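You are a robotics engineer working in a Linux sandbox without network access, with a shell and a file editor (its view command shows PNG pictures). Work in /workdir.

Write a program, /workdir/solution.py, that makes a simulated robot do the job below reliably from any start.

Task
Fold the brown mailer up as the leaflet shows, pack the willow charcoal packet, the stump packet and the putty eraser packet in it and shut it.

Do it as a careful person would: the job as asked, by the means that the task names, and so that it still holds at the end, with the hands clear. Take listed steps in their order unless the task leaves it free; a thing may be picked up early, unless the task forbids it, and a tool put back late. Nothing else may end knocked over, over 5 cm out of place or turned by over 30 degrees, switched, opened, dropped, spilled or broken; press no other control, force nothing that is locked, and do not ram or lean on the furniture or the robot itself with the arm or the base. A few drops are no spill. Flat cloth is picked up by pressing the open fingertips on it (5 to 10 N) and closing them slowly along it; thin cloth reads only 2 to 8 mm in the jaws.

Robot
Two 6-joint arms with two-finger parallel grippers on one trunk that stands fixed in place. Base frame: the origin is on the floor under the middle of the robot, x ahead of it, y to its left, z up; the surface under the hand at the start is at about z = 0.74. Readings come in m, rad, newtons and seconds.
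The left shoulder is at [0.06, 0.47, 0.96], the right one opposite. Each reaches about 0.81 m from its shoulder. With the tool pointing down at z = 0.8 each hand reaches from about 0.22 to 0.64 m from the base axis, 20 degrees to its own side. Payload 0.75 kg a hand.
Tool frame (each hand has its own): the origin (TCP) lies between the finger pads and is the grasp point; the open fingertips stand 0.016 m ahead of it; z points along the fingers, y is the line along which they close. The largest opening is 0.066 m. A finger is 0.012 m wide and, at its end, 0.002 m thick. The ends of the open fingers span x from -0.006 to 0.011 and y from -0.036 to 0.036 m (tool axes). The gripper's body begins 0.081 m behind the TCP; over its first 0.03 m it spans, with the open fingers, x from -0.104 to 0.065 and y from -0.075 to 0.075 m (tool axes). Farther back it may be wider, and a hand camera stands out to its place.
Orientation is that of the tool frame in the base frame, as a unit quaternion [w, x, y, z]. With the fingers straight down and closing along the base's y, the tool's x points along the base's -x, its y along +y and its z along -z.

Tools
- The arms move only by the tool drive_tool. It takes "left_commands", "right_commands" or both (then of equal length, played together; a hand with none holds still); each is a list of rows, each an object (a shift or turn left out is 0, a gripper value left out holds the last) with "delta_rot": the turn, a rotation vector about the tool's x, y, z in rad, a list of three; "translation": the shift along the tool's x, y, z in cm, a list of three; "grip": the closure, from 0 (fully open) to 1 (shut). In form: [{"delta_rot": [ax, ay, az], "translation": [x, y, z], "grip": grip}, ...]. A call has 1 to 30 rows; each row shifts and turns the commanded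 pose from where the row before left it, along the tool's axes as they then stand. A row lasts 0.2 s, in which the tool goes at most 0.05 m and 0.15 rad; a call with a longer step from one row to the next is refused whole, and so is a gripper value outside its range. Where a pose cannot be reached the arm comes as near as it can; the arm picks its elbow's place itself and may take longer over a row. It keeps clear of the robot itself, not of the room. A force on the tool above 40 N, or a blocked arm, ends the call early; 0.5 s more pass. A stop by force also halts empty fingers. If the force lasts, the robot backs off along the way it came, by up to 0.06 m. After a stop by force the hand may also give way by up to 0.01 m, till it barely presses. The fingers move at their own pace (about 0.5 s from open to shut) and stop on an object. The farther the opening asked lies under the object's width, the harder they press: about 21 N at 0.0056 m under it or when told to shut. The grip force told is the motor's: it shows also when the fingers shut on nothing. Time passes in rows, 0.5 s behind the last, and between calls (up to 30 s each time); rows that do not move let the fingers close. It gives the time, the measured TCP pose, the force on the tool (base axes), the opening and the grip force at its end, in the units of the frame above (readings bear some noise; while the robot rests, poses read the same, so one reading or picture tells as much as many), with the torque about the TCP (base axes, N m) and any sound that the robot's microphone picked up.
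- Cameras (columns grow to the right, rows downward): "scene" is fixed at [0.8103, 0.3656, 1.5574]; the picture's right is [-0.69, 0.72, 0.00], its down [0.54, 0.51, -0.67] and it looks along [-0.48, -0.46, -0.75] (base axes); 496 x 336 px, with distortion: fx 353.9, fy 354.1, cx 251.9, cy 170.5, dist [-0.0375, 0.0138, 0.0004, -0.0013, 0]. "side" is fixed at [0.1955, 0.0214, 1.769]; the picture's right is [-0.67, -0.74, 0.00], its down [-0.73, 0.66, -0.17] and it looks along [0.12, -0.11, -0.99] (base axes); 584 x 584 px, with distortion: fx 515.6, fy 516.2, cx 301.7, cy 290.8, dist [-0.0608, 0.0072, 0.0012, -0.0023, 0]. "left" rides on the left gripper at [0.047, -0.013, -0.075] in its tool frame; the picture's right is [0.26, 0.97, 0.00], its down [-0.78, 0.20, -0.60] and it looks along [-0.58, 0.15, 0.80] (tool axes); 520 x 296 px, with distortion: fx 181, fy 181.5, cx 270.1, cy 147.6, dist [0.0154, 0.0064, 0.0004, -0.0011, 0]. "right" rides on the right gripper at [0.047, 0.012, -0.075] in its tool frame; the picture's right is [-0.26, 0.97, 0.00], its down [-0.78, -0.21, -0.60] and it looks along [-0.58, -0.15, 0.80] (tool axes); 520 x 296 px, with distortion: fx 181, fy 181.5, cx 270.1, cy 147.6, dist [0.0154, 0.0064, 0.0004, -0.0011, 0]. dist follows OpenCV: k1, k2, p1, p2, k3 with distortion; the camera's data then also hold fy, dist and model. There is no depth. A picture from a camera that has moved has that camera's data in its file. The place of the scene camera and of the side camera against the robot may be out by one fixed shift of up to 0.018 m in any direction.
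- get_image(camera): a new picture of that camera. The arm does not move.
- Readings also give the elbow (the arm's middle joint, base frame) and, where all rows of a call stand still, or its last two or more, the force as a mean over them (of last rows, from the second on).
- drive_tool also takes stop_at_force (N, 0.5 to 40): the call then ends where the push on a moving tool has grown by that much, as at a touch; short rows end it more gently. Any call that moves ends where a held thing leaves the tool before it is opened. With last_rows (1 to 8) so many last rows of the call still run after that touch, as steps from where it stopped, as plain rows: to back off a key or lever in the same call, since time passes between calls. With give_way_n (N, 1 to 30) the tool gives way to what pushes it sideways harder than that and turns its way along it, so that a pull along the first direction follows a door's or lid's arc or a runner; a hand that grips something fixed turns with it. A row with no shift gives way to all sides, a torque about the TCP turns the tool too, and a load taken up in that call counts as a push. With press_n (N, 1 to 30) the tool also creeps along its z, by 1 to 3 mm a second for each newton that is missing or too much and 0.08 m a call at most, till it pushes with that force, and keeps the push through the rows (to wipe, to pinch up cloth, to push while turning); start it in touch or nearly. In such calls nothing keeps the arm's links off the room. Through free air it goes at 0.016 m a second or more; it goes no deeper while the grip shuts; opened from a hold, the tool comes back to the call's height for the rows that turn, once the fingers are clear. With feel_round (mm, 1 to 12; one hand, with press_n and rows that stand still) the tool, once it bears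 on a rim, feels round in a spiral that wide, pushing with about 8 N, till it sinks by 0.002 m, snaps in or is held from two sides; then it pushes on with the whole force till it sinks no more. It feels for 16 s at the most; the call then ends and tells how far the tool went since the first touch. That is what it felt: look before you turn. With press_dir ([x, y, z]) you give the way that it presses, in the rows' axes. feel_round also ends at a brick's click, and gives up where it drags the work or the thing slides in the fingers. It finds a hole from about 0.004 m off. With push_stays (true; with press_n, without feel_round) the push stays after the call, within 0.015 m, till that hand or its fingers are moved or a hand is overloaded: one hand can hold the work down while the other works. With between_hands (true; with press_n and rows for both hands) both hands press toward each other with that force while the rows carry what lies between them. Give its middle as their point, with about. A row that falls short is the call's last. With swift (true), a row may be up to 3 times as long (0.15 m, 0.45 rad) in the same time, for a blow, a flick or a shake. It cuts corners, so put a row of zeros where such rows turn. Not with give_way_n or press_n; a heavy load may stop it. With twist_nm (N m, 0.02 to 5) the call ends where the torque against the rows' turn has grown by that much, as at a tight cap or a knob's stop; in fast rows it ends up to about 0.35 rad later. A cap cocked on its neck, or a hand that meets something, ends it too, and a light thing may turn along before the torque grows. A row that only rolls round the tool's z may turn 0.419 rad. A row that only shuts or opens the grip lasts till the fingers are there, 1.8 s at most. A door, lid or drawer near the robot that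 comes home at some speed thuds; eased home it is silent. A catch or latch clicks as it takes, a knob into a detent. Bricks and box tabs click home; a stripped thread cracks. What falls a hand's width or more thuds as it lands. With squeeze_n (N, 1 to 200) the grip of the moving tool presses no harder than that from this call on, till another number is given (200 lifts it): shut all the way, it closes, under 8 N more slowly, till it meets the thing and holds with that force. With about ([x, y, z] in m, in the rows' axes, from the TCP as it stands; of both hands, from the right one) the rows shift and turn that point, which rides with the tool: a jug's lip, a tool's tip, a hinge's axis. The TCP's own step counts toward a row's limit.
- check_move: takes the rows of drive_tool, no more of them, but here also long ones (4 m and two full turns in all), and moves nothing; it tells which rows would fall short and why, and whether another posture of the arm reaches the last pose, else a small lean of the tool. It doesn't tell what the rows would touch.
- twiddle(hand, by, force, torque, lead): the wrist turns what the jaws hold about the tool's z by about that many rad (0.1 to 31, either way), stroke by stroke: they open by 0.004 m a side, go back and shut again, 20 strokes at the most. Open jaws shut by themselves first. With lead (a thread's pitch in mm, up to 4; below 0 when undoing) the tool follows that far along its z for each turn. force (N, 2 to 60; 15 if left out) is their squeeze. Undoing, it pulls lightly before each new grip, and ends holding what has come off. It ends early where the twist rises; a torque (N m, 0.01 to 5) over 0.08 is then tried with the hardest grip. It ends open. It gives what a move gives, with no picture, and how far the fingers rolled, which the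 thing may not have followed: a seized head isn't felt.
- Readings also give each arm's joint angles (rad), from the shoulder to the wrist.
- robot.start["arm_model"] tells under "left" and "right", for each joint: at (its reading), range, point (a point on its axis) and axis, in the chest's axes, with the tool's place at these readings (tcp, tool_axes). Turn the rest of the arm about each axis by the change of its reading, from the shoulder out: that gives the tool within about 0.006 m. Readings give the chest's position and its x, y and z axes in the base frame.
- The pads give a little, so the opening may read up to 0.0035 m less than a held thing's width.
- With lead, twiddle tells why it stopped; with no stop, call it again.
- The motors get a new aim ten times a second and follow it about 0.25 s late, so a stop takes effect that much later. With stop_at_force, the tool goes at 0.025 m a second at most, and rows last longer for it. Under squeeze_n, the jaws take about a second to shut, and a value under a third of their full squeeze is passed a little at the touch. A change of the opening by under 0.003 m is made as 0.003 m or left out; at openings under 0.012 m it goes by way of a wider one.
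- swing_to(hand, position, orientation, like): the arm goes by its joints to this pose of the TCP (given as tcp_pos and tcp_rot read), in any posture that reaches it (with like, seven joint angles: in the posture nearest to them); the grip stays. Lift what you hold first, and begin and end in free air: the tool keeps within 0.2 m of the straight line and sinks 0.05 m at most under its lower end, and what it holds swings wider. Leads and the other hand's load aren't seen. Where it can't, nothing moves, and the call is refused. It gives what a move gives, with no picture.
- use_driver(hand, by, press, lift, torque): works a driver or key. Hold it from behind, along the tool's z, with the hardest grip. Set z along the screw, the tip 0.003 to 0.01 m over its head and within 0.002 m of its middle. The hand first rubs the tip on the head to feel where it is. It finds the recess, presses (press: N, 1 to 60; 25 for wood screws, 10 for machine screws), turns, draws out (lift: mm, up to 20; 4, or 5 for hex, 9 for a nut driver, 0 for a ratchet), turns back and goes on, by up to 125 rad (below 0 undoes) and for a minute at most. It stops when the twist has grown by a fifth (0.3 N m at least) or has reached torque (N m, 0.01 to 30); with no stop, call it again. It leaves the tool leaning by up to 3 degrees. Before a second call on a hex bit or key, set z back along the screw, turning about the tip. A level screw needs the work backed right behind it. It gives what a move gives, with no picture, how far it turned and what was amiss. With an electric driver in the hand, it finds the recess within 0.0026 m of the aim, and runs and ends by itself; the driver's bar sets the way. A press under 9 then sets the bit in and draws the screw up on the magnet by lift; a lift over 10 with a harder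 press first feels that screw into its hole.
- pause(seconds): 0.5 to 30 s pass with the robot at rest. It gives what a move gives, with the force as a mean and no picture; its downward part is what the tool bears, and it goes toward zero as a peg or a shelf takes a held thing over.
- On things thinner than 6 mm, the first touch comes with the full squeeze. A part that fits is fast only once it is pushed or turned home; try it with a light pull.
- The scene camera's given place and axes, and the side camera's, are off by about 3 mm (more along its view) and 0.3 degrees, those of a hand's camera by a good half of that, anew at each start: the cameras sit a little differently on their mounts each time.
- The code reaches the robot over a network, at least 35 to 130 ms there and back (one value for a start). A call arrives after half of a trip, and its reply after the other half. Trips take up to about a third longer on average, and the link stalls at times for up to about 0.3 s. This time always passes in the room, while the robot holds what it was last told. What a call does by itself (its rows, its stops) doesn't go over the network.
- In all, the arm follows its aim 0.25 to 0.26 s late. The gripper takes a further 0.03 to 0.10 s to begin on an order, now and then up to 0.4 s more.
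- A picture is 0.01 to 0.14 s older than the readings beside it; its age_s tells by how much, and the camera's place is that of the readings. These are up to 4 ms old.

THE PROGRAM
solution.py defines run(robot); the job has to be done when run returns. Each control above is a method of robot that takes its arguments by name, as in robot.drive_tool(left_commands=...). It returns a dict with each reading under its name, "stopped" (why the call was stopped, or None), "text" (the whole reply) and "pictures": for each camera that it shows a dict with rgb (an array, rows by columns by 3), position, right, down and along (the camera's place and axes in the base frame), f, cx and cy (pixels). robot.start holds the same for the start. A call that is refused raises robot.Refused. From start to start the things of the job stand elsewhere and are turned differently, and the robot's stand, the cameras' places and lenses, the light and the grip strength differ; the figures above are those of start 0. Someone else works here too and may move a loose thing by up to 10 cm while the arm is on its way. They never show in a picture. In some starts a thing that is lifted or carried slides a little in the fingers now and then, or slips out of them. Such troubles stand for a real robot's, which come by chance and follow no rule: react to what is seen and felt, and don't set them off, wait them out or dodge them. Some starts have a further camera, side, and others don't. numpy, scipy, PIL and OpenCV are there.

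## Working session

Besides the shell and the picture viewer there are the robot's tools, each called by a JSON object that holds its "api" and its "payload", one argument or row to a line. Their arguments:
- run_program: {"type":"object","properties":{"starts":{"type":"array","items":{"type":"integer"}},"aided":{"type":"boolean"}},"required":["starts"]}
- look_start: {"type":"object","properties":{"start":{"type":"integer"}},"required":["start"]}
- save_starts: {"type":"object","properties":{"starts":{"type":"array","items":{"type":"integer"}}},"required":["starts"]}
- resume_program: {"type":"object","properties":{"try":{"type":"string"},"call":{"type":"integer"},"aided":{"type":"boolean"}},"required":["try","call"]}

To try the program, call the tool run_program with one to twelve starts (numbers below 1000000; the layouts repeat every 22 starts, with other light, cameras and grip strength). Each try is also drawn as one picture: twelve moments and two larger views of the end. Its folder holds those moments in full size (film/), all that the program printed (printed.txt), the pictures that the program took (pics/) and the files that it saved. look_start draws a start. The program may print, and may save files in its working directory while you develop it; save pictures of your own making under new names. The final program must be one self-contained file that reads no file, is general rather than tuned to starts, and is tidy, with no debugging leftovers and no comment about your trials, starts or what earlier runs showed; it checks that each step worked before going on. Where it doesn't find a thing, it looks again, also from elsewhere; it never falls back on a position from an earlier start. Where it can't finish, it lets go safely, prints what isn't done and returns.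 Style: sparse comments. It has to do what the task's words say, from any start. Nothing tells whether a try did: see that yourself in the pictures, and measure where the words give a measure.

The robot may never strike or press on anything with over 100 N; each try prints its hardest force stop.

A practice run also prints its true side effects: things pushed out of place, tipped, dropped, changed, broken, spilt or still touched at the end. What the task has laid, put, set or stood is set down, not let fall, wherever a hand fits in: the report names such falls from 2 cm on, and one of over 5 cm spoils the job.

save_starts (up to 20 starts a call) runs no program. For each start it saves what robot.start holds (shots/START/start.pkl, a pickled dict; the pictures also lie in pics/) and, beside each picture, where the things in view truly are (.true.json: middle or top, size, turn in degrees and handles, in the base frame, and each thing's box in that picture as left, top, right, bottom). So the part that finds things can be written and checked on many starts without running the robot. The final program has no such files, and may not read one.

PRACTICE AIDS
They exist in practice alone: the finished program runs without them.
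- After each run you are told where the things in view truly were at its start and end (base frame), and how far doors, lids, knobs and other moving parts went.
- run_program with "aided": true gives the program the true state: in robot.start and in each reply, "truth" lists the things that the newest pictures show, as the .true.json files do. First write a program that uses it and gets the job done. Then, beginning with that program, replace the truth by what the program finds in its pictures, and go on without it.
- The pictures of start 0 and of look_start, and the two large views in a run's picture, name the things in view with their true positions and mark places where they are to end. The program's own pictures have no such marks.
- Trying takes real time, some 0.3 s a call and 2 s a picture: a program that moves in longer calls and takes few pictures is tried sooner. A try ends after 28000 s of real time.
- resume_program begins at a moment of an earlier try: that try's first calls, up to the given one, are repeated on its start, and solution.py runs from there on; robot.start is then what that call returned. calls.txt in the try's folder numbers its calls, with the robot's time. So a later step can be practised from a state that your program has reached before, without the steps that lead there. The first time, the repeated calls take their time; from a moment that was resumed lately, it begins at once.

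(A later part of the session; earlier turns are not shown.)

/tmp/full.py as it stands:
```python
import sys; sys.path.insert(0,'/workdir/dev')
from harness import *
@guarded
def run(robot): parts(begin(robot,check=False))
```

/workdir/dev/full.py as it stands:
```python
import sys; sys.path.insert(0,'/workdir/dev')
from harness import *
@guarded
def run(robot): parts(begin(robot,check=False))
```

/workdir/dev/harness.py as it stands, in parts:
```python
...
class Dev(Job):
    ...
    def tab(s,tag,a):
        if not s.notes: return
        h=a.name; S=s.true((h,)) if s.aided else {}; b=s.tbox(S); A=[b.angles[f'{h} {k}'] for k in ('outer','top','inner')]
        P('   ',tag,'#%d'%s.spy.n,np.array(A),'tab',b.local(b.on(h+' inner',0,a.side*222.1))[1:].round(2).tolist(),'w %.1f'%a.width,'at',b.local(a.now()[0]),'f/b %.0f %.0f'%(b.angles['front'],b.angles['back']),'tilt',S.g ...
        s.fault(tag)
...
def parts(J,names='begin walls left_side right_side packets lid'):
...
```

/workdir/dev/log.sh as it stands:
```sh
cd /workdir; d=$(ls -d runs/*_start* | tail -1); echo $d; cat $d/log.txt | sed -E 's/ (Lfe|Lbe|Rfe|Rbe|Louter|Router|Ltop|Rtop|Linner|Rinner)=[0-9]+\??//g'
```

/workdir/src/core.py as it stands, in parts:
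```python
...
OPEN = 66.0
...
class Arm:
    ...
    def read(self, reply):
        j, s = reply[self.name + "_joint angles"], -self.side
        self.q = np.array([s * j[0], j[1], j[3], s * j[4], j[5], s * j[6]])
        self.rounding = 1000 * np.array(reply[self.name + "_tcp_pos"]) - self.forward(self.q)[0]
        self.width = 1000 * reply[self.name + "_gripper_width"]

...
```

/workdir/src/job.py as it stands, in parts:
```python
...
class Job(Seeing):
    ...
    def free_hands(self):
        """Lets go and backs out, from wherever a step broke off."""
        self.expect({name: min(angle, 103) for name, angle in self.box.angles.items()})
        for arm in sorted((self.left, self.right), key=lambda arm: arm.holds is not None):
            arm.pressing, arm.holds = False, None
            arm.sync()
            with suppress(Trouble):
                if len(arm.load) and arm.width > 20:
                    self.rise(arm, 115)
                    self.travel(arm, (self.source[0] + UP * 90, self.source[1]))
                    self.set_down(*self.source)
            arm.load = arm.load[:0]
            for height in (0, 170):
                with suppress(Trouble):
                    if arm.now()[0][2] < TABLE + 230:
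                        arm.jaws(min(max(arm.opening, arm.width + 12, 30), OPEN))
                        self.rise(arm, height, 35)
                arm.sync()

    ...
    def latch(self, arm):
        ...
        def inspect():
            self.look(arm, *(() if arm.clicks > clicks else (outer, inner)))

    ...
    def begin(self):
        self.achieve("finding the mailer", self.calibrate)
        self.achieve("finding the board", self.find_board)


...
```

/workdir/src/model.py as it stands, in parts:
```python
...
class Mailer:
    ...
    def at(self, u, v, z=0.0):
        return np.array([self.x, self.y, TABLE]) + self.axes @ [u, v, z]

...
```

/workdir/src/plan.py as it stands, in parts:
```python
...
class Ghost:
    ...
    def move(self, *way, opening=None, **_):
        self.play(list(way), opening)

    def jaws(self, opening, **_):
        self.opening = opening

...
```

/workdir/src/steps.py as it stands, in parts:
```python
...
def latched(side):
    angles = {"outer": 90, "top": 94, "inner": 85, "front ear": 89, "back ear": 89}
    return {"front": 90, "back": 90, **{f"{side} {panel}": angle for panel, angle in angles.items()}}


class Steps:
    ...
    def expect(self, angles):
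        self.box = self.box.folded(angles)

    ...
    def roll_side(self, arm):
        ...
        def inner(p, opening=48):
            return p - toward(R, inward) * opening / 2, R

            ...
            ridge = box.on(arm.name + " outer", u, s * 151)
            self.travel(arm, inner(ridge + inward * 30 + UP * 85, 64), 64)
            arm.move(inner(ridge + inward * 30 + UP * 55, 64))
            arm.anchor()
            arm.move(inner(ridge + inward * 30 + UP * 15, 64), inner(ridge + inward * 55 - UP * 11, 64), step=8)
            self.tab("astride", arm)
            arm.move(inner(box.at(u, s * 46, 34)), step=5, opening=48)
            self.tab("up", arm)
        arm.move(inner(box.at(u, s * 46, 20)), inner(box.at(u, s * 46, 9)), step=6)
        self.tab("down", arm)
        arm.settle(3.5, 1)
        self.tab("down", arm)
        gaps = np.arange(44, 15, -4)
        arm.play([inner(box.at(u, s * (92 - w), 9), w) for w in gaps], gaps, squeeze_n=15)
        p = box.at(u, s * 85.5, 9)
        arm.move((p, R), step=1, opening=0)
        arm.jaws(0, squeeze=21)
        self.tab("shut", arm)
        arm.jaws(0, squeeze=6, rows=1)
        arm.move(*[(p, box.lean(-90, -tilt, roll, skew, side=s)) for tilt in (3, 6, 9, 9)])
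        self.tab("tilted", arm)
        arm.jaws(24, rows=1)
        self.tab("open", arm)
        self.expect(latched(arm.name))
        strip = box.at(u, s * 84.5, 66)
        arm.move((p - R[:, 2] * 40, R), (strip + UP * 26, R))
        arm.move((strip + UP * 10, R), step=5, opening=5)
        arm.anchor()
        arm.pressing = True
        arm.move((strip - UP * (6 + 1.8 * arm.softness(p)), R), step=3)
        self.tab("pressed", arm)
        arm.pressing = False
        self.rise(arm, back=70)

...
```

```bash
cd /workdir; for s in 66 67; do echo "=== $s"; grep -A45 "FAULT" runs/093_start$s/log.txt | sed -E 's/\[ */[/g; s/  +/ /g' | cut -c1-230; done
```

```text
=== 66
FAULT ('rolling in the left', 'down')
TROUBLE #226 rolling in the left wall | Trouble('injected') ['action:314', 'at_side:287', 'roll_side:262', 'tab:124', 'fault:137']
located 2 0.48 0.57 1.85
located 3 0.41 0.82 1.69
look l #243 t519 (372 136 0.2) Louter=80 Linner=-3 ag 0.41 | z -0 tilt 0 err [1. -2.5 0.1] back+16 Linner-21
station [371.6 135.7 0.2] 21.62
look l #252 t532 (368 137 0.6) ag 0.59 | z 1 tilt 0 err [0.1 -1.9 -0. ] Linner-21
 call 258 ['stopped in row 5 (left hand): the force on the tool passed its limit at 48 N (the readings are from after the stop); the commanded pose is now the measured one']
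TROUBLE #258 rolling in the left wall | Trouble('the left arm was held up (stopped in row 5 (left hand): the force on the tool passed its limit at 48 N (the readings are from after the stop); the commanded pose is now the measured
 state (373 138 0.5) front=87 back=89 Lfe=99 Lbe=91 Louter=78 Ltop=91 Linner=14 Rfe=-8? | l [-0. 66. 67.1] w 47.9 | r [52.8 -69.9 48.1] w 2.0
located 2 0.41 1.08 2.38
located 3 0.43 0.85 1.63
look l #278 t575 (373 155 -1.3) Louter=75 Linner=45 ag 0.43 | z -0 tilt 0 err [2.4 18.8 -0.2] back+19 Rfe+3
station [373.3 155.3 -1.3] 19.47
look l #287 t588 (374 164 -1.3) ag 0.55 | z 1 tilt 0 err [0.2 -1.4 -0.1] Linner+26
 call 293 ['stopped in row 5 (left hand): the force on the tool passed its limit at 42 N (the readings are from after the stop); the commanded pose is now the measured one']
TROUBLE #293 rolling in the left wall | Trouble('the left arm was held up (stopped in row 5 (left hand): the force on the tool passed its limit at 42 N (the readings are from after the stop); the commanded pose is now the measured
 state (378 163 -1.5) front=85? back=92 Lfe=98 Lbe=92 Louter=47 Ltop=92 Linner=25 Rfe=-6? | l [1.5 67.6 65.2] w 48.2 | r [51.3 -76.7 46.6] w 2.2
located 2 0.51 0.58 1.70
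located 3 0.55 0.68 1.27
look l #313 t631 (377 163 -2.9) Louter=53 Linner=74 ag 0.55 | z 1 tilt 0 err [1.3 -0. 0.2] back+17 Linner+55
station [377.3 162.8 -2.9] 18.76
look l #322 t644 (375 160 -3.2) ag 0.72 | z 1 tilt 0 err [-0. -2.5 -0.4] Linner+57
 astride #327 [38.1 54.9 18.5] tab [114.02, 106.63] w 66.1 at [4.7 106.6 41.3] f/b 84 90 tilt 0 
 up #329 [81.2 42.4 15.7] tab [45.62, 111.05] w 48.2 at [1.7 73.3 33.9] f/b 87 90 tilt 0 
 down #331 [78.4 49.8 26.9] tab [38.67, 95.39] w 51.2 at [3.6 71.7 12.8] f/b 87 90 tilt 0 
 down #333 [79.3 47.1 31.8] tab [36.5, 92.54] w 52.1 at [3.6 70.2 9.9] f/b 87 90 tilt 0 
 shut #337 [65.9 39.7 53.7] tab [52.29, 88.08] w 50.4 at [3.4 84.4 5.6] f/b 87 90 tilt 0 
 tilted #340 [75. 50.9 38.5] tab [38.93, 84.96] w 50.4 at [3.4 83.6 8.1] f/b 87 90 tilt 0 
 open #342 [75.7 40.2 49.1] tab [39.04, 85.13] w 49.3 at [3.5 83.5 8.2] f/b 87 90 tilt 0 
 pressed #346 [74.8 1. 57.6] tab [62.51, 115.29] w 39.8 at [1.1 76.7 57.9] f/b 87 89 tilt 8 
 call 347 ['stopped in row 4 (left hand): the held thing left the tool; the commanded pose is now the measured one']
located 2 0.42 0.51 2.89
located 3 0.40 0.97 3.00
look l #359 t694 (368 138 -6.7) Louter=90 Linner=37 ag 0.42 | z -0 tilt 0 err [2.9 19.4 0.2] back+9
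TROUBLE #360 rolling in the left wall | Trouble('it did not work in several tries') ['left_side:462', 'latch:325', 'achieve:240']
 state (365 119 -6.8) front=87 back=75 Lfe=89? Lbe=89? Louter=90? Ltop=95? Linner=37? Rfe=-9 | l [-98.7 79.9 285. ] w 65.5 | r [70.1 -116.3 143.3] w 36.1
=== 67
FAULT ('rolling in the right', 'down')
TROUBLE #328 rolling in the right wall | Trouble('injected') ['action:314', 'at_side:287', 'roll_side:262', 'tab:124', 'fault:137']
 call 332 ['stopped in row 6 (right hand): the force on the tool passed its limit at 40 N (the readings are from after the stop); the commanded pose is now the measured one']
located 2 0.02 4.62 5.74
located 3 0.03 3.73 3.97
look r #345 t742 (362 112 -0.6) Router=43 Rinner=4 ag 0.00 | z 160 tilt 78 err [39.7 121.1 124.7] Linner-9 Rbe+4 Router+39 Rtop-69 Rinner-37
TROUBLE #346 rolling in the right wall | Trouble('the mailer does not look as it should') ['inspect:319', 'look:94', 'look:112']
 state (325 -0 -122.5) front=91 back=90 Lfe=90 Lbe=89? Louter=90? Ltop=94? Linner=94 Rfe=88 Rbe=91 Router=4 Rtop=69 Rinner=41 | l [-150.1 -109.7 174. ] w 42.4 | r [12.2 -70. 279. ] w 66.0
located 2 0.06 3.73 5.62
located 3 0.04 2.23 4.68
look r #362 t765 (362 112 -0.6) Router=43 Rinner=4 ag 0.00 | z 185 tilt 81 err [30.5 124.4 126.2] Linner-9 Rbe+4 Router+42 Rtop-69 Rinner-37
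TROUBLE #363 rolling in the right wall | Trouble('the mailer does not look as it should') ['inspect:319', 'look:94', 'look:112']
 state (332 -13 -126.7) front=91 back=90 Lfe=89? Lbe=89? Louter=90? Ltop=94? Linner=94 Rfe=88 Rbe=91 Rtop=69 Rinner=41 | l [-187. -159.2 225.4] w 66.0 | r [12.1 -77.2 301.4] w 66.0
located 2 0.06 4.35 5.65
located 3 0.02 2.47 5.14
look r #377 t785 (362 112 -0.6) Router=43 Rinner=4 ag 0.00 | z 182 tilt 82 err [31.4 121.5 125. ] Linner-9 Rbe+4 Router+42 Rtop-69 Rinner-37
TROUBLE #378 rolling in the right wall | Trouble('the mailer does not look as it should') ['inspect:319', 'look:94', 'look:112']
 state (331 -10 -125.6) front=91 back=90 Lfe=89? Lbe=89? Louter=90? Ltop=94? Linner=94 Rfe=88 Rbe=91 Rtop=69 Rinner=41 | l [-208.6 -166.8 251. ] w 66.0 | r [12.5 -77.7 298.8] w 66.0
located 2 0.06 3.97 5.67
located 3 0.03 2.48 4.95
look r #390 t803 (362 112 -0.6) Router=43 Rinner=4 ag 0.00 | z 183 tilt 82 err [30.6 122.4 125.6] Linner-9 Rbe+4 Router+43 Rtop-69 Rinner-38
TROUBLE #391 rolling in the right wall | Trouble('the mailer does not look as it should') ['inspect:319', 'look:94', 'look:112']
 state (332 -11 -126.2) front=91 back=90 Lfe=89? Lbe=89? Louter=90? Ltop=94? Linner=94 Rfe=88 Rbe=91 Rtop=69 Rinner=41 | l [-207.3 -169.8 251.7] w 66.0 | r [13. -78. 300.3] w 66.0
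located 2 0.06 4.10 5.72
located 3 0.03 2.46 5.00
look r #403 t822 (362 112 -0.6) Router=43 Rinner=4 ag 0.00 | z 184 tilt 83 err [30.7 121.4 125.7] Linner-9 Rbe+4 Router+43 Rtop-69 Rinner-38
TROUBLE #404 rolling in the right wall | Trouble('the mailer does not look as it should') ['inspect:319', 'look:94', 'look:112']
 state (332 -10 -126.2) front=91 back=90 Lfe=89? Lbe=89? Louter=90? Ltop=94? Linner=94 Rfe=88 Rbe=91 Rtop=69 Rinner=42 | l [-206.5 -169.2 252.6] w 66.0 | r [13.2 -77.7 301.1] w 66.1
located 2 0.06 3.61 5.60
located 3 0.03 2.49 4.95
look r #416 t840 (362 112 -0.6) Router=43 Rinner=4 ag 0.00 | z 184 tilt 83 err [30. 122.6 125.5] Linner-9 Rbe+4 Router+44 Rtop-69 Rinner-39
TROUBLE #417 rolling in the right wall | Trouble('the mailer does not look as it should') ['inspect:319', 'look:94', 'look:112']
 state (332 -11 -126.1) front=91 back=90 Lfe=89? Lbe=89? Louter=90? Ltop=94? Linner=94 Rfe=88 Rbe=91 Rtop=69 Rinner=42 | l [-207.6 -169.9 252.9] w 66.0 | r [13.9 -78.2 300.9] w 66.1
TROUBLE #420 rolling in the right wall | Trouble('it did not work in several tries') ['right_side:470', 'latch:325', 'achieve:240']
 state (333 -11 -126.0) front=91 back=90 Lfe=89? Lbe=89? Louter=90? Ltop=94? Linner=94 Rfe=88 Rbe=91 Rtop=69 Rinner=42 | l [-207.8 -169.5 252.9] w 66.0 | r [13.9 -78.3 300.9] w 66.1
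```

```bash
cd /workdir; cat src/model.py; cat src/see.py
```

```text
from core import *

# The blank, flat: u runs from the front wall to the lid, v to the left. Each panel has its
# parent, a point on its crease, the way in which it leaves that crease, and its outline.
CARD = 2.8


def both_halves(half):
    return half + [(u, -v) for u, v in half[::-1]]


def side_panels(name, s):
    ear = [(55, 85), (55, 133), (96, 133), (110.5, 110), (111, 85)]
    wing = [(118, 77.1), (118, 82), (125, 98), (137, 113), (150, 125), (162, 131.7), (187.7, 131.7), (207.5, 77.1)]
    return {f"{name} {panel}": (parent, (0, s * outline[0][1]), (0, s), [(u, s * v) for u, v in outline])
            for panel, parent, outline in (
                ("front ear", "front", [(-u, v) for u, v in ear]),
                ("back ear", "back", ear),
                ("wing", "lid", wing),
                ("outer", "base", [(-53, 88.3), (-53, 151.25), (53, 151.25), (53, 88.3)]),
                ("top", name + " outer", [(-51, 151.25), (-51, 158.1), (51, 158.1), (51, 151.25)]),
                ("inner", name + " top", [(-49, 158.1), (-46.5, 220), (46.5, 220), (49, 158.1)]))}


PANELS = {
    "base": (None, (0, 0), (1, 0), both_halves([(-51.5, 88.3), (51.5, 88.3)])),
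    "front": ("base", (-51.5, 0), (-1, 0), both_halves([(-115, 85), (-51.5, 85)])),
    "back": ("base", (51.5, 0), (1, 0), both_halves([(51.5, 85), (114.5, 85)])),
    "lid": ("back", (114.5, 0), (1, 0), both_halves([(114.5, 77.1), (214.3, 77.1)])),
    "tuck": ("lid", (214.3, 0), (1, 0), both_halves([(214.3, 72.3), (252, 72.3), (262, 69.6), (269, 62.3), (272, 52)])),
    **side_panels("left", 1), **side_panels("right", -1),
}
SWING = {"front": (0, 100), "back": (0, 100), "ear": (-18, 110), "outer": (0, 100), "inner": (0, 140), "lid": (-60, 100), "wing": (0, 120),
         "tuck": (0, 120)}
CORNER = np.array([118, 226])


def chart_blank():
    """Which panel covers each mm of the blank; and points along all edges, with panel and outward normal."""
    chart, edges = np.full((394, 453), -1, np.int32), []
    for i, (_, _, _, outline) in enumerate(PANELS.values()):
        outline = np.array(outline, np.float32)
        cv2.fillPoly(chart, [np.int32(np.round(outline + CORNER)[:, ::-1])], i)
        sense = np.sign(cv2.contourArea(outline, True))
        for a, b in zip(outline, np.roll(outline, -1, 0)):
            n, along = int(length(b - a) / 5), (b - a) / length(b - a)
            edges += [(i, *(a + (b - a) * (k + 0.5) / n), 0, sense * along[1], -sense * along[0], 0) for k in range(n)]
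    edges = np.array(edges)
    return chart, edges[:, 0].astype(int), edges[:, 1:4], edges[:, 4:]


CHART, EDGE_PANEL, EDGE_POINT, EDGE_NORMAL = chart_blank()


class Mailer:
    """Where the blank's base lies and how far each crease is folded."""

    def __init__(self, x, y, yaw, angles=None):
        self.x, self.y, self.yaw = self.place = np.array([x, y, yaw], float)
        self.angles = dict.fromkeys(PANELS, 0.0) if angles is None else dict(angles)
        self.axes = rz(np.radians(yaw))

    def folded(self, angles):
        return Mailer(*self.place, {**self.angles, **angles})

    def moved(self, place):
        return Mailer(*place, self.angles)

    def at(self, u, v, z=0.0):
        return np.array([self.x, self.y, TABLE]) + self.axes @ [u, v, z]

    def local(self, p):
        return (p - self.at(0, 0)) @ self.axes

    def middle(self, panel):
        return self.on(panel, *np.mean(PANELS[panel][3], axis=0))

    def lean(self, azimuth, tilt, roll=0, skew=0, side=1):
        return self.axes @ lean(side * azimuth, tilt, side * roll, side * skew)

    def frame(self, panel, known=None):
        """(R, t): the panel's point (u, v) of the flat blank, h over its middle plane, is at R (u, v, h) + t."""
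        parent, pivot, out, _ = PANELS[panel]
        if parent is None:
            return self.axes, self.at(0, 0, CARD / 2)
        R, t = known[parent] if known else self.frame(parent)
        angle, pivot = np.radians(self.angles[panel]), np.array([*pivot, 0.0])
        fold = ry(-angle * out[0]) if out[0] else rx(angle * out[1])
        return R @ fold, t + R @ (pivot - fold @ pivot)

    def frames(self):
        known = {}
        for panel in PANELS:
            known[panel] = self.frame(panel, known)
        return [np.array(part) for part in zip(*known.values())]

    def on(self, panel, u, v, h=0.0):
        R, t = self.frame(panel)
        return R @ [u, v, h] + t

    def edges(self):
        R, t = self.frames()
        return apply(R[EDGE_PANEL], EDGE_POINT) + t[EDGE_PANEL]

    def surface(self, step):
        cells = grid(*[np.arange(step // 2, n, step) for n in CHART.shape])
        panel = CHART[tuple(cells.T)]
        (R, t), cells, panel = self.frames(), cells[panel >= 0], panel[panel >= 0]
        return apply(R[panel][..., :2], cells - CORNER) + t[panel]

    def hit(self, origin, rays):
        """The panel that each ray meets first (-1 for none), and how far along."""
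        R, t = self.frames()
        start, way = (origin - t)[:, None] @ R, rays @ R
        depth = -start[..., 2] / np.where(way[..., 2] == 0, 1e-9, way[..., 2])
        cell = np.clip(start[..., :2] + depth[..., None] * way[..., :2] + CORNER + 0.5, 0, np.array(CHART.shape) - 1).astype(int)
        depth[(CHART[cell[..., 0], cell[..., 1]] != np.arange(len(R))[:, None]) | (depth <= 0)] = 1e6
        return np.where(depth.min(0) < 1e6, depth.argmin(0), -1), depth.min(0)


def spring_back(fold):
    """The angle at which a crease stays after a fold."""
    return max(0.0, 0.535 * (fold - 10.5))
from model import *


def sample(image, pixels, outside=0.0):
    return map_coordinates(image, [pixels[..., 1], pixels[..., 0]], order=1, cval=outside)


class View:
    """A wrist camera's picture, without distortion and with both hands marked."""

    def __init__(self, arm, picture):
        self.arm, self.q = arm, arm.q.copy()
        self.focal = np.array([picture["f"], picture.get("fy", picture["f"])], float)
        self.centre = np.array([picture["cx"], picture["cy"]], float)
        K = np.array([[self.focal[0], 0, self.centre[0]], [0, self.focal[1], self.centre[1]], [0, 0, 1]])
        rgb, lens = np.asarray(picture["rgb"], np.float32), np.array(picture.get("dist", np.zeros(5)), float)
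        rgb, framed = cv2.undistort(rgb, K, lens), cv2.undistort(np.ones_like(rgb[..., 0]), K, lens)
        self.colour = np.log(gaussian_filter(rgb, (0.7, 0.7, 0)) + 10)
        self.warmth, self.light = self.colour[..., 0] - self.colour[..., 2], self.colour.mean(2)
        p, R = arm.forward(self.q)
        axes = Rotation.from_matrix(np.array([picture["right"], picture["down"], picture["along"]]).T).as_matrix()
        self.mount = (1000 * np.array(picture["position"]) - p) @ R, R.T @ axes
        self.free = self.without_hands(np.uint8(framed > 0.99))
        plain = (self.free > 0) & (self.warmth < np.percentile(self.warmth[self.free > 0], 45))
        arm.greys.append(np.median((self.colour - self.light[..., None])[plain], axis=0))
        self.tint = np.moveaxis(self.colour - np.median(arm.greys, axis=0), 2, 0)
        self.card = np.clip((self.tint[0] - self.tint[2] - 0.19) / 0.07, -1, 1) * self.free
        self.spots = 4 * np.argwhere(self.free[::4, ::4])[:, ::-1]

    def camera(self, nudge=np.zeros(6)):
        arm = self.arm
        p, R = arm.forward(self.q + arm.offsets)
        R_camera = R @ self.mount[1] @ turn(np.radians(arm.mount[3:] + nudge[3:]))
        return p + arm.shift + R @ (self.mount[0] + arm.mount[:3]) + nudge[:3], R_camera

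    def project(self, points, camera=None):
        p, R = camera or self.camera()
        x = (points - p) @ R
        return x[..., :2] / np.maximum(x[..., 2:], 1) * self.focal + self.centre

    def rays(self, pixels, camera):
        return np.c_[(pixels - self.centre) / self.focal, np.ones(len(pixels))] @ camera[1].T

    def without_hands(self, free):
        camera, other = self.camera(), self.arm.other
        for arm, parts in ((self.arm, fingers(self.arm.width)), (other, fingers(other.width) + other.body)):
            p, R = arm.now()
            for part in parts:
                points = part @ R.T + p
                points = points[(points - camera[0]) @ camera[1][:, 2] > 12]
                if len(points) > 2:
                    cv2.fillConvexPoly(free, cv2.convexHull(np.int32(self.project(points, camera))), 0)
        return cv2.erode(free, np.ones((5, 5)), borderValue=0).astype(np.float32)

    def likeness(self, colour):
        """From -1 where a pixel surely has another colour to 1 where it has this one."""
        red, green, blue = self.tint
        dark, neutral = np.percentile(self.light[self.free > 0], 75) - self.light, (0.25 - abs(red - blue)) / 0.1
        maps = {"yellow": (2 * green - red - blue - 0.33) / 0.1, "blue": (blue - red - 0.3) / 0.2,
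                "black": np.minimum((dark - 0.5) / 0.15, neutral)}
        maps["board"] = np.max([*maps.values(), (red - blue - 0.15) / 0.07], 0)
        maps["grey"] = np.minimum((dark - 0.25) / 0.15, neutral)
        image = np.float32(np.where(self.free, np.clip(maps[colour], -1, 1), -1))
        lettering = int(12 * self.focal[0] / (self.camera()[0][2] - TABLE - 30)) | 1
        return cv2.morphologyEx(image, cv2.MORPH_CLOSE, np.ones((lettering, lettering))) * self.free

    def heights(self, box):
        """For each pixel, how high over the table it meets the mailer; negative where it doesn't."""
        camera, (rows, columns) = self.camera(), self.free.shape
        rays = self.rays(grid(np.arange(0.5, rows, 2), np.arange(0.5, columns, 2))[:, ::-1], camera)
        panel, depth = box.hit(camera[0], rays)
        heights = np.where(panel < 0, -10, camera[0][2] + depth * rays[:, 2] - TABLE).reshape(rows // 2, -1)
        return cv2.dilate(cv2.resize(heights, (columns, rows), interpolation=cv2.INTER_NEAREST), np.ones((3, 3)))


def search(views, maps, points, weights, places):
    """The place (x, y, yaw) at which a pattern of points best agrees with the maps, and its score."""
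    scores = np.zeros(len(places))
    for i in range(0, len(places), 2000):
        some = places[i:i + 2000]
        world = points @ rz(-np.radians(some[:, 2])) + np.c_[some[:, :2], np.full(len(some), TABLE)][:, None]
        for view, image in zip(views, maps):
            pixels = np.clip(view.project(world) + 0.5, 0, np.array(image.shape[::-1]) - 1).astype(int)
            scores[i:i + 2000] += image[pixels[..., 1], pixels[..., 0]] @ weights
    return places[scores.argmax()], scores.max()


def around(place, reach, step, turn_reach, turn_step):
    shifts = np.arange(-reach, reach + step / 2, step)
    return place + grid(shifts, shifts, np.arange(-turn_reach, turn_reach + turn_step / 2, turn_step))


def find_box(views, box, reach, turn_reach):
    points, maps = box.local(box.surface(18)), [view.card for view in views]
    place = search(views, maps, points, np.ones(len(points)), around(box.place, reach, 14, turn_reach, 6))[0]
    return box.moved(search(views, maps, points, np.ones(len(points)), around(place, 12, 4, 6, 2))[0])


class Outline:
    """The mailer's edges that a view should show."""

    def __init__(self, view, box, camera):
        self.view = view
        R, t = box.frames()
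        faces, R = R[:, :, 2], R[EDGE_PANEL]
        points, outward, face = apply(R, EDGE_POINT) + t[EDGE_PANEL], apply(R, EDGE_NORMAL), R[:, :, 2]
        pixels = view.project(points, camera)
        along = view.project(points + np.cross(face, outward), camera) - pixels
        normals = along[:, ::-1] * [1, -1] / np.maximum(length(along), 1e-6)[:, None]

        def across(way):
            return np.sign(((view.project(points + way, camera) - pixels) * normals).sum(1))[:, None]

        normals = normals * across(outward)
        inside = box.hit(camera[0], view.rays(pixels - 2 * normals, camera))[0]
        beyond, depth = box.hit(camera[0], view.rays(pixels + 3 * normals, camera))
        flush = (abs((faces[beyond] * face).sum(1)) > cos(25)) & (abs(depth - (points - camera[0]) @ camera[1][:, 2]) < 10)
        shown = (inside == EDGE_PANEL) & ((beyond < 0) | ~flush) & (sample(view.free, pixels) > 0.99)
        self.panel, self.local = EDGE_PANEL[shown], (EDGE_POINT + across(face) * UP * CARD / 2)[shown]
        self.normals, self.outer, self.span = normals[shown], beyond[shown] < 0, length(along[shown])
        self.pixels = view.project(self.points(box), camera)

    def points(self, box):
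        R, t = box.frames()
        return apply(R[self.panel], self.local) + t[self.panel]

    def match(self, reach):
        """For each edge point, how far along its normal the picture has an edge, and how clear that is (0 to 1)."""
        steps = np.arange(-reach - 1.5, reach + 1.6, 0.5)
        line = self.pixels[:, None] + steps[:, None] * self.normals[:, None]
        warmth, light, free = (sample(image, line) for image in (self.view.warmth, self.view.light, self.view.free))
        contrast = np.where(self.outer[:, None], (warmth[:, :-4] - warmth[:, 4:]) / 0.16, abs(light[:, :-4] - light[:, 4:]) / 0.25)
        contrast *= free[:, :-4] * free[:, 4:] > 0.99
        steps, i = steps[2:-2], np.arange(len(line))
        peaks = (contrast[:, 1:-1] >= contrast[:, :-2]) & (contrast[:, 1:-1] > contrast[:, 2:])
        k = 1 + (peaks * np.minimum(contrast[:, 1:-1], 1.5) * np.exp(-0.5 * (steps[1:-1] / reach) ** 2)).argmax(1)
        before, at, after = contrast[i, k - 1], contrast[i, k], contrast[i, k + 1]
        fine = np.clip((after - before) / (4 * at - 2 * before - 2 * after + 1e-9), -0.5, 0.5)
        return steps[k] + fine / 2, peaks[i, k - 1] * np.clip(2 * at - 0.6, 0, 1)


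def fit(views, box, spread, place=(8, 8, 4), nudge=(0.4, 0.08), reaches=(12, 8, 5, 3, 2.5)):
    """Fits the mailer to the edges in the views. The numbers tell how far off the angles, the place and each camera may be."""
    names = list(spread)
    sigma = np.r_[place, list(spread.values()), np.tile(np.repeat(nudge, 3), len(views))]
    x, n = np.zeros(len(sigma)), 3 + len(names)

    def state(x):
        angles = {name: box.angles[name] + change for name, change in zip(names, x[3:])}
        return box.moved(box.place + x[:3]).folded(angles), [v.camera(d) for v, d in zip(views, x[n:].reshape(-1, 6))]

    def drawn(x):
        model, cameras = state(x)
        return np.concatenate([(o.view.project(o.points(model), c) * o.normals).sum(1) for o, c in zip(outlines, cameras)])

    for reach in reaches:
        model, cameras = state(x)
        outlines = [Outline(view, model, camera) for view, camera in zip(views, cameras)]
        matches = [outline.match(reach) for outline in outlines]
        offsets, clear = np.concatenate(matches, axis=1)
        trust = clear * np.concatenate([np.where(o.outer, 1, 0.4) * np.minimum(o.span / 0.6, 1) for o in outlines])
        here = drawn(x)
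        J = np.array([(drawn(x + step) - here) / 0.05 for step in 0.05 * np.eye(len(x))]).T
        change = np.zeros(len(x))
        for scale in (reach / 2, reach / 3, reach / 4, reach / 4):
            weights = trust / (1 + ((J @ change - offsets) / scale) ** 2) / max(1, reach / 3) ** 2
            H = J.T @ (J * weights[:, None]) + np.diag(sigma ** -2.0)
            change = np.linalg.solve(H, J.T @ (weights * offsets) - x / sigma ** 2)
        x = x + change
    good = (abs(J @ change - offsets) < 1.2) & (clear > 0)
    outer = np.concatenate([o.outer for o in outlines])
    for outline, (offsets, clear) in zip(outlines, matches):
        outline.seen, outline.clear = outline.pixels + offsets[:, None] * outline.normals, clear
    model = state(x)[0]
    model.agreement = good[outer].sum() / (outer.sum() + 20)
    model.doubt = dict(zip(names, np.sqrt(np.diag(np.linalg.inv(H)))[3:]))
    return model, outlines


def calibrate(arms, outlines, box):
    """Fits joint offsets, shoulder shifts, camera mounts and the place of the flat blank to all its outlines so far."""
    sigma = np.r_[np.radians([1.5, 1, 1, 4, 4, 4]), 10, 10, 4, 1.6, 1.6, 1.6, 0.16, 0.16, 0.16]
    points = [box.local(outline.points(box)) for outline in outlines]

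    def errors(x):
        for arm, values in zip(arms, x[3:].reshape(2, -1) * sigma):
            arm.offsets, arm.shift, arm.mount = np.split(values, [6, 9])
        model = box.moved(x[:3])
        return [((o.view.project(p @ model.axes.T + model.at(0, 0)) - o.seen) * o.normals).sum(1)[o.clear > 0.5]
                for o, p in zip(outlines, points)]

    def cost(x):
        e = np.concatenate(errors(x))
        return np.r_[e / (1 + (e / 0.7) ** 2) ** 0.25, x[3:]]

    x = np.concatenate([box.place] + [np.r_[arm.offsets, arm.shift, arm.mount] / sigma for arm in arms])
    x = least_squares(cost, x, method="lm", max_nfev=12 * len(x)).x
    return box.moved(x[:3]), max(np.median(abs(e)) for e in errors(x))


def evidence(views, box):
    """How well this state of the mailer explains the brown areas and the edges in the views."""
    score = 0
    for view in views:
        camera = view.camera()
        covered = box.hit(camera[0], view.rays(view.spots, camera))[0] >= 0
        outline = Outline(view, box, camera)
        offsets, clear = outline.match(3)
        score += 2 * view.card[view.spots[covered, 1], view.spots[covered, 0]].sum()
        score += 5 * outline.span @ (clear * np.exp(-(offsets / 2.5) ** 2) - 0.35)
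    return score


def locate(views, box, loose, fixed, reach):
    """The mailer within reach of box as the views show it; the loose creases may be at any angle, the fixed ones stay."""
    spread = {name: 3 for name, angle in box.angles.items() if abs(angle) > 3 and name not in fixed} | dict.fromkeys(loose, 6)
    found = []
    for start in (box, find_box(views, box, reach, 6 * np.ceil(reach / 20))):
        model = fit(views, start, spread)[0]
        for name in loose:
            options = [model.folded({name: angle}) for angle in range(*SWING[name.split()[-1]], 6)]
            model = max([model] + options, key=lambda m: evidence(views, m) - 0.3 * abs(m.angles[name] - box.angles[name]))
        angles = {name: model.angles[name] for name in loose}
        found.append(fit(views, box.moved(model.place).folded(angles), spread, reaches=(8, 5, 3, 2.5))[0])
    return max(found, key=partial(evidence, views))


def find_block(view, likeness, size, level, spans):
    """The place within spans of a block with that size, colour and level, and how well the picture agrees (up to 1)."""
    xs, ys = (np.arange(low, high, 4.0) for low, high in spans)
    above = sample(likeness, view.project(grid(xs, ys, [TABLE + level + size[2] / 2]))).reshape(len(xs), -1)
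    steps = 4 * np.arange(-1 - length(size) // 8, 2 + length(size) // 8)
    peaks = []
    for yaw in range(0, 180, 10):
        beyond = (abs(grid(steps, steps, [0]) @ rz(np.radians(yaw))) - np.divide(size, 2))[:, :2].max(1).reshape(len(steps), -1)
        inside, band = beyond < 0, abs(beyond - 8) < 6
        scores = cv2.filter2D(above, -1, inside / inside.sum() - 0.5 * band / band.sum(), borderType=cv2.BORDER_CONSTANT)
        i, j = np.unravel_index(scores.argmax(), scores.shape)
        peaks.append((scores.max(), xs[i], ys[j], yaw))
    start = np.array(max(peaks)[1:])

    def silhouette(place):
        hull = ConvexHull(view.project(cuboid(size, place, level)))
        return (pixels @ hull.equations[:, :2].T + hull.equations[:, 2]).max(1), hull.volume

    pixels = np.argwhere(likeness != 0)[:, ::-1]
    pixels = pixels[silhouette(start)[0] < 14]
    values = likeness[pixels[:, 1], pixels[:, 0]]
    place = minimize(lambda place: -np.clip(0.5 - silhouette(place)[0], 0, 1) @ values, start, method="Nelder-Mead",
                     options={"initial_simplex": start + 4 * np.eye(4, 3), "xatol": 0.2, "fatol": 1, "maxfev": 90}).x
    beyond, area = silhouette(place)
    band = values[abs(beyond - 4) < 2] > 0
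    return place, values[beyond < 0].sum() / area - band.sum() / (1 + len(band))
```

```bash
cd /workdir; cp -r src old/src_098; cat dev/edit.py; python3 - <<'E'
import re
def sub(f,a,b,n=1):
    s=open(f).read(); assert s.count(a)==n,(f,a,s.count(a)); open(f,'w').write(s.replace(a,b))
S='src/steps.py'; J='src/job.py'
sub(S,'''        arm.move(inner(box.at(u, s * 46, 20)), inner(box.at(u, s * 46, 9)), step=6)
''','''        self.expect({arm.name + " outer": 80, arm.name + " top": 90, arm.name + " inner": 20})
        arm.move(inner(box.at(u, s * 46, 20)), inner(box.at(u, s * 46, 10)), step=6)
''')
sub(S,'box.at(u, s * (92 - w), 9)','box.at(u, s * (92 - w), 10)')
sub(S,'p = box.at(u, s * 85.5, 9)','p = box.at(u, s * 85.5, 10)')
sub(S,'''        self.tab("shut", arm)
''','''        self.expect(latched(arm.name))
        self.tab("shut", arm)
''')
sub(S,'''        self.tab("open", arm)
        self.expect(latched(arm.name))
''','''        self.tab("open", arm)
''')
sub('src/model.py','''SWING = {"front": (0, 100), "back": (0, 100), "ear": (-18, 110), "outer": (0, 100), "inner": (0, 140), "lid": (-60, 100), "wing": (0, 120),
         "tuck": (0, 120)}''','''SWING = {"front": (0, 100), "back": (0, 100), "ear": (-18, 110), "outer": (0, 100), "top": (0, 100), "inner": (0, 140),
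         "lid": (-60, 100), "wing": (0, 120), "tuck": (0, 120)}''')
sub(J,'else (outer, inner)))','else (outer, inner, top)))')
sub(J,'''                        arm.jaws(min(max(arm.opening, arm.width + 12, 30), OPEN))
''','''                        if arm.opening < 44:
                            arm.jaws(np.clip(arm.width + 12, 30, OPEN))
''')
E
cat > dev/faulty.py <<'E'
import sys,os; sys.path.insert(0,'/workdir/dev')
from harness import *
FAULTS={102:[('rolling in the left','down'),('left wing','wing')],103:[('rolling in the right','down'),('right wing','wing')],104:[('rolling in the left','down'),('lid panel','tipped')],105:[('rolling in the right','down'),('lid panel','caged')],
 106:[('rolling in the left','tilted'),('lid panel','tuck in')],107:[('rolling in the right','tilted'),('tuck panel','over')],108:[('left outer','side up'),('right wing','over')],109:[('right outer','side up'),('left wing','over')],
 110:[('left front ear','ear'),('lid panel','caged')],111:[('right back ear','ear'),('lid panel','tuck in')],112:[('back panel','over'),('right wing','wing')],113:[('front panel','over'),('bending the lid','lid back')]}
@guarded
def run(robot):
    J=begin(robot,check=False)
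    if 'start' in os.getcwd(): J.faults=FAULTS.get(int(os.getcwd().split('start')[-1].split('/')[0]),())
    parts(J)
E
cp dev/full.py solution.py; python3 dev/dry.py 8,5 | cut -c1-200; cp dev/faulty.py solution.py
```

```text
def sub(path,a,b):
    s=open(path).read(); assert s.count(a)==1,(path,s.count(a),a); open(path,'w').write(s.replace(a,b))
def between(path,a,z,b):
    s=open(path).read(); i=s.index(a); j=s.index(z,i+1) if z else len(s); open(path,'w').write(s[:i]+b+s[j:])
start 8  margins 24 15 21 17 9 12 17 16 14 15 18 17 26 14 14 14 14 14 14 14 time 1004
start 5  margins 15 14 16 17 16 13 6 21 15 17 26 14 14 14 14 14 14 14 time 978
    right back ear right_ear/at_side/sweep_ear | room 5 [401. -99. 778.]
```

{"api": "run_program", "payload": {
  "starts": [102,103,104,105,106,107,108,109,110,111,112,113],
  "aided": true
}}

```text
start 102: the program ran to its end; ended at 694 s after 367 calls; force stops 3, the hardest at 40 N; side effects: none; picture: runs/099_start102/film.png
truly, at the start (base frame, m): brown mailer middle [0.346, 0.265, 0.741], turned -97.0 degrees; willow charcoal packet middle [0.578, -0.12, 0.766], turned -81.0 degrees; brown mailer inside top [0.35, 0.265, 0.743], turned -97.0 degrees; stump packet middle [0.494, -0.134, 0.766], turned -81.0 degrees; putty eraser packet middle [0.41, -0.147, 0.766], turned -81.0 degrees; brown mailer right inner wall middle [0.323, 0.078, 0.741], turned to -0.0 degrees (shut 90.0, open 0.0); brown mailer back wall middle [0.428, 0.255, 0.741], turned to -0.0 degrees (shut 90.0, open 0.0); brown mailer right outer wall middle [0.331, 0.146, 0.741], turned to -0.0 degrees (shut 90.0, open 0.0); brown mailer front wall middle [0.264, 0.275, 0.741], turned to 0.0 degrees (shut 90.0,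 open 0.0); brown mailer right back ear middle [0.414, 0.149, 0.741], turned to 0.0 degrees (shut 90.0, open 0.0); brown mailer right wall top middle [0.327, 0.111, 0.741], turned to -0.0 degrees (shut 90.0, open 0.0); brown mailer left outer wall middle [0.36, 0.384, 0.741], turned to -0.0 degrees (shut 90.0, open 0.0); brown mailer left back ear middle [0.439, 0.362, 0.741], turned to 0.0 degrees (shut 90.0, open 0.0); brown mailer left front ear middle [0.277, 0.382, 0.741], turned to -0.0 degrees (shut 90.0, open 0.0); brown mailer lid middle [0.509, 0.246, 0.741], turned to -0.0 degrees (shut 90.0, open 0.0); goods board middle [0.494, -0.134, 0.749], turned -81.0 degrees
truly, at the end (base frame, m): brown mailer middle [0.393, 0.147, 0.742], turned -97.0 degrees; willow charcoal packet middle [0.579, -0.122, 0.766], turned -81.0 degrees; brown mailer inside top [0.397, 0.146, 0.743], turned -97.0 degrees; stump packet middle [0.495, -0.136, 0.766], turned -81.0 degrees; putty eraser packet middle [0.411, -0.149, 0.766], turned -81.0 degrees; brown mailer left inner wall middle [0.407, 0.255, 0.822], turned to 20.6 degrees (shut 90.0, open 0.0); brown mailer left wall top middle [0.409, 0.273, 0.793], turned to 54.0 degrees (shut 90.0, open 0.0); brown mailer left outer wall middle [0.407, 0.254, 0.766], turned to 50.2 degrees (shut 90.0, open 0.0); brown mailer left front ear middle [0.373, 0.233, 0.773], turned to 92.9 degrees (shut 90.0, open 0.0); brown mailer left lid wing middle [0.489, 0.236, 0.85], turned to 0.1 degrees (shut 90.0, open 0.0); brown mailer left back ear middle [0.442, 0.225, 0.777], turned to 92.7 degrees (shut 90.0, open 0.0)
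truly, parts that move: brown mailer right inner wall turns from 90 (shut) to 0 (open) degrees: -0 at the start, -0 to 0.2 on the way, 0.1 at the end; brown mailer back wall turns from 90 (shut) to 0 (open) degrees: -0 at the start, -0 to 143.3 on the way, 72.9 at the end; brown mailer right outer wall turns from 90 (shut) to 0 (open) degrees: -0 at the start, -0 to 3 on the way, -0 at the end; brown mailer front wall turns from 90 (shut) to 0 (open) degrees: 0 at the start, -0.3 to 146.2 on the way, 86.5 at the end; brown mailer right back ear turns from 90 (shut) to 0 (open) degrees: 0 at the start, -11.6 to 0.2 on the way, -1.3 at the end; brown mailer right wall top turns from 90 (shut) to 0 (open) degrees: -0 at the start, -0 to 0.3 on the way, 0.2 at the end; brown mailer left outer wall turns from 90 (shut) to 0 (open) degrees: -0 at the start, -0 to 90.5 on the way, 50.2 at the end; brown mailer left back ear turns from 90 (shut) to 0 (open) degrees: 0 at the start, -24.1 to 155.2 on the way, 92.7 at the end
rolling in the left wall: injected
rolling in the left wall: the left arm was held up (stopped in row 11 (left hand): the force on the tool passed its limit at 40 N (the readings are from after the stop); the commanded pose is now the measured one)
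rolling in the left wall: the left arm was held up (stopped in row 11 (left hand): the force on the tool passed its limit at 40 N (the readings are from after the stop); the commanded pose is now the measured one)
rolling in the left wall: the left arm was held up (stopped in row 11 (left hand): the force on the tool passed its limit at 40 N (the readings are from after the stop); the commanded pose is now the measured one)

start 103: the program ran to its end; ended at 900 s after 457 calls; force stops 1, the hardest at 40 N; side effects: none; picture: runs/099_start103/film.png
truly, at the start (base frame, m): brown mailer middle [0.351, 0.236, 0.741], turned -123.0 degrees; willow charcoal packet middle [0.495, -0.307, 0.766], turned -175.0 degrees; brown mailer inside top [0.355, 0.234, 0.743], turned -123.0 degrees; stump packet middle [0.487, -0.223, 0.766], turned -175.0 degrees; putty eraser packet middle [0.479, -0.138, 0.766], turned -175.0 degrees; brown mailer right outer wall middle [0.286, 0.135, 0.741], turned to -0.0 degrees (shut 90.0, open 0.0); brown mailer right wall top middle [0.267, 0.106, 0.741], turned to -0.0 degrees (shut 90.0, open 0.0); brown mailer right back ear middle [0.361, 0.101, 0.741], turned to 0.0 degrees (shut 90.0, open 0.0); brown mailer right front ear middle [0.224, 0.19, 0.741], turned to -0.0 degrees (shut 90.0, open 0.0); brown mailer back wall middle [0.421, 0.191, 0.741], turned to -0.0 degrees (shut 90.0, open 0.0); brown mailer right inner wall middle [0.249, 0.078, 0.741], turned to -0.0 degrees (shut 90.0, open 0.0); brown mailer front wall middle [0.282, 0.281, 0.741], turned to 0.0 degrees (shut 90.0, open 0.0); brown mailer right lid wing middle [0.435, 0.063, 0.741], turned to 0.0 degrees (shut 90.0, open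 0.0); goods board middle [0.487, -0.223, 0.749], turned -175.0 degrees; brown mailer lid middle [0.489, 0.147, 0.741], turned to -0.0 degrees (shut 90.0, open 0.0); brown mailer left outer wall middle [0.417, 0.337, 0.741], turned to -0.0 degrees (shut 90.0, open 0.0)
truly, at the end (base frame, m): brown mailer middle [0.359, 0.106, 0.741], turned -90.0 degrees; willow charcoal packet middle [0.495, -0.307, 0.766], turned -175.0 degrees; brown mailer inside top [0.363, 0.106, 0.743], turned -90.0 degrees; stump packet middle [0.487, -0.223, 0.766], turned -175.0 degrees; putty eraser packet middle [0.479, -0.138, 0.766], turned -175.0 degrees; brown mailer left lid wing middle [0.411, 0.206, 0.854], turned to 0.1 degrees (shut 90.0, open 0.0); brown mailer left wall top middle [0.359, 0.191, 0.804], turned to 94.7 degrees (shut 90.0, open 0.0); brown mailer left front ear middle [0.33, 0.19, 0.771], turned to 89.5 degrees (shut 90.0, open 0.0); brown mailer left outer wall middle [0.359, 0.194, 0.773], turned to 89.6 degrees (shut 90.0, open 0.0); brown mailer left inner wall middle [0.359, 0.187, 0.773], turned to 84.7 degrees (shut 90.0, open 0.0); brown mailer left back ear middle [0.388, 0.191, 0.772], turned to 89.4 degrees (shut 90.0, open 0.0)
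truly, parts that move: brown mailer right outer wall turns from 90 (shut) to 0 (open) degrees: -0 at the start, -0 to 90.5 on the way, 50.9 at the end; brown mailer right wall top turns from 90 (shut) to 0 (open) degrees: -0 at the start, -0 to 98.7 on the way, 53 at the end; brown mailer right back ear turns from 90 (shut) to 0 (open) degrees: 0 at the start, -10.9 to 162.3 on the way, 97.4 at the end; brown mailer right front ear turns from 90 (shut) to 0 (open) degrees: -0 at the start, -22.5 to 155.6 on the way, 93.3 at the end; brown mailer back wall turns from 90 (shut) to 0 (open) degrees: -0 at the start, -0 to 142.9 on the way, 89.6 at the end; brown mailer right inner wall turns from 90 (shut) to 0 (open) degrees: -0 at the start, -0.1 to 46.7 on the way, 21.1 at the end; brown mailer front wall turns from 90 (shut) to 0 (open) degrees: 0 at the start, -0.2 to 146.2 on the way, 91.1 at the end; brown mailer right lid wing turns from 90 (shut) to 0 (open) degrees: 0 at the start, 0 to 0.4 on the way, 0.3 at the end
rolling in the right wall: injected
rolling in the right wall: the right arm was held up (stopped in row 11 (right hand): the force on the tool passed its limit at 40 N (the readings are from after the stop); the commanded pose is now the measured one)
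rolling in the right wall: the right arm was held up
rolling in the right wall: the right arm was held up

start 104: the program ran to its end; ended at 683 s after 358 calls; force stops 3, the hardest at 40 N; side effects: none; picture: runs/099_start104/film.png
truly, at the start (base frame, m): brown mailer middle [0.32, 0.079, 0.741], turned -100.0 degrees; willow charcoal packet middle [0.431, -0.411, 0.766], turned 171.0 degrees; brown mailer inside top [0.324, 0.079, 0.743], turned -100.0 degrees; stump packet middle [0.444, -0.327, 0.766], turned 171.0 degrees; putty eraser packet middle [0.458, -0.243, 0.766], turned 171.0 degrees; brown mailer right outer wall middle [0.3, -0.039, 0.741], turned to -0.0 degrees (shut 90.0, open 0.0); brown mailer front wall middle [0.239, 0.094, 0.741], turned to 0.0 degrees (shut 90.0, open 0.0); goods board middle [0.444, -0.327, 0.749], turned 171.0 degrees; brown mailer right front ear middle [0.221, -0.012, 0.741], turned to -0.0 degrees (shut 90.0, open 0.0); brown mailer right wall top middle [0.294, -0.073, 0.741], turned to -0.0 degrees (shut 90.0, open 0.0); brown mailer right inner wall middle [0.288, -0.107, 0.741], turned to -0.0 degrees (shut 90.0, open 0.0); brown mailer right back ear middle [0.382, -0.041, 0.741], turned to 0.0 degrees (shut 90.0, open 0.0); brown mailer back wall middle [0.402, 0.065, 0.741], turned to -0.0 degrees (shut 90.0, open 0.0); brown mailer left front ear middle [0.259, 0.199, 0.741], turned to -0.0 degrees (shut 90.0, open 0.0); brown mailer left outer wall middle [0.341, 0.198, 0.741], turned to -0.0 degrees (shut 90.0, open 0.0); brown mailer left back ear middle [0.419, 0.171, 0.741], turned to 0.0 degrees (shut 90.0, open 0.0)
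truly, at the end (base frame, m): brown mailer middle [0.398, 0.134, 0.741], turned -96.0 degrees; willow charcoal packet middle [0.431, -0.411, 0.766], turned 171.0 degrees; brown mailer inside top [0.402, 0.134, 0.743], turned -96.0 degrees; stump packet middle [0.444, -0.327, 0.766], turned 171.0 degrees; putty eraser packet middle [0.458, -0.243, 0.766], turned 171.0 degrees; goods board middle [0.444, -0.327, 0.749], turned 171.0 degrees; brown mailer left wall top middle [0.413, 0.261, 0.794], turned to 53.1 degrees (shut 90.0, open 0.0); brown mailer left inner wall middle [0.41, 0.242, 0.821], turned to 22.9 degrees (shut 90.0, open 0.0); brown mailer left outer wall middle [0.41, 0.242, 0.766], turned to 50.4 degrees (shut 90.0, open 0.0); brown mailer left front ear middle [0.377, 0.22, 0.773], turned to 95.7 degrees (shut 90.0, open 0.0); brown mailer left lid wing middle [0.494, 0.224, 0.849], turned to -0.8 degrees (shut 90.0, open 0.0)
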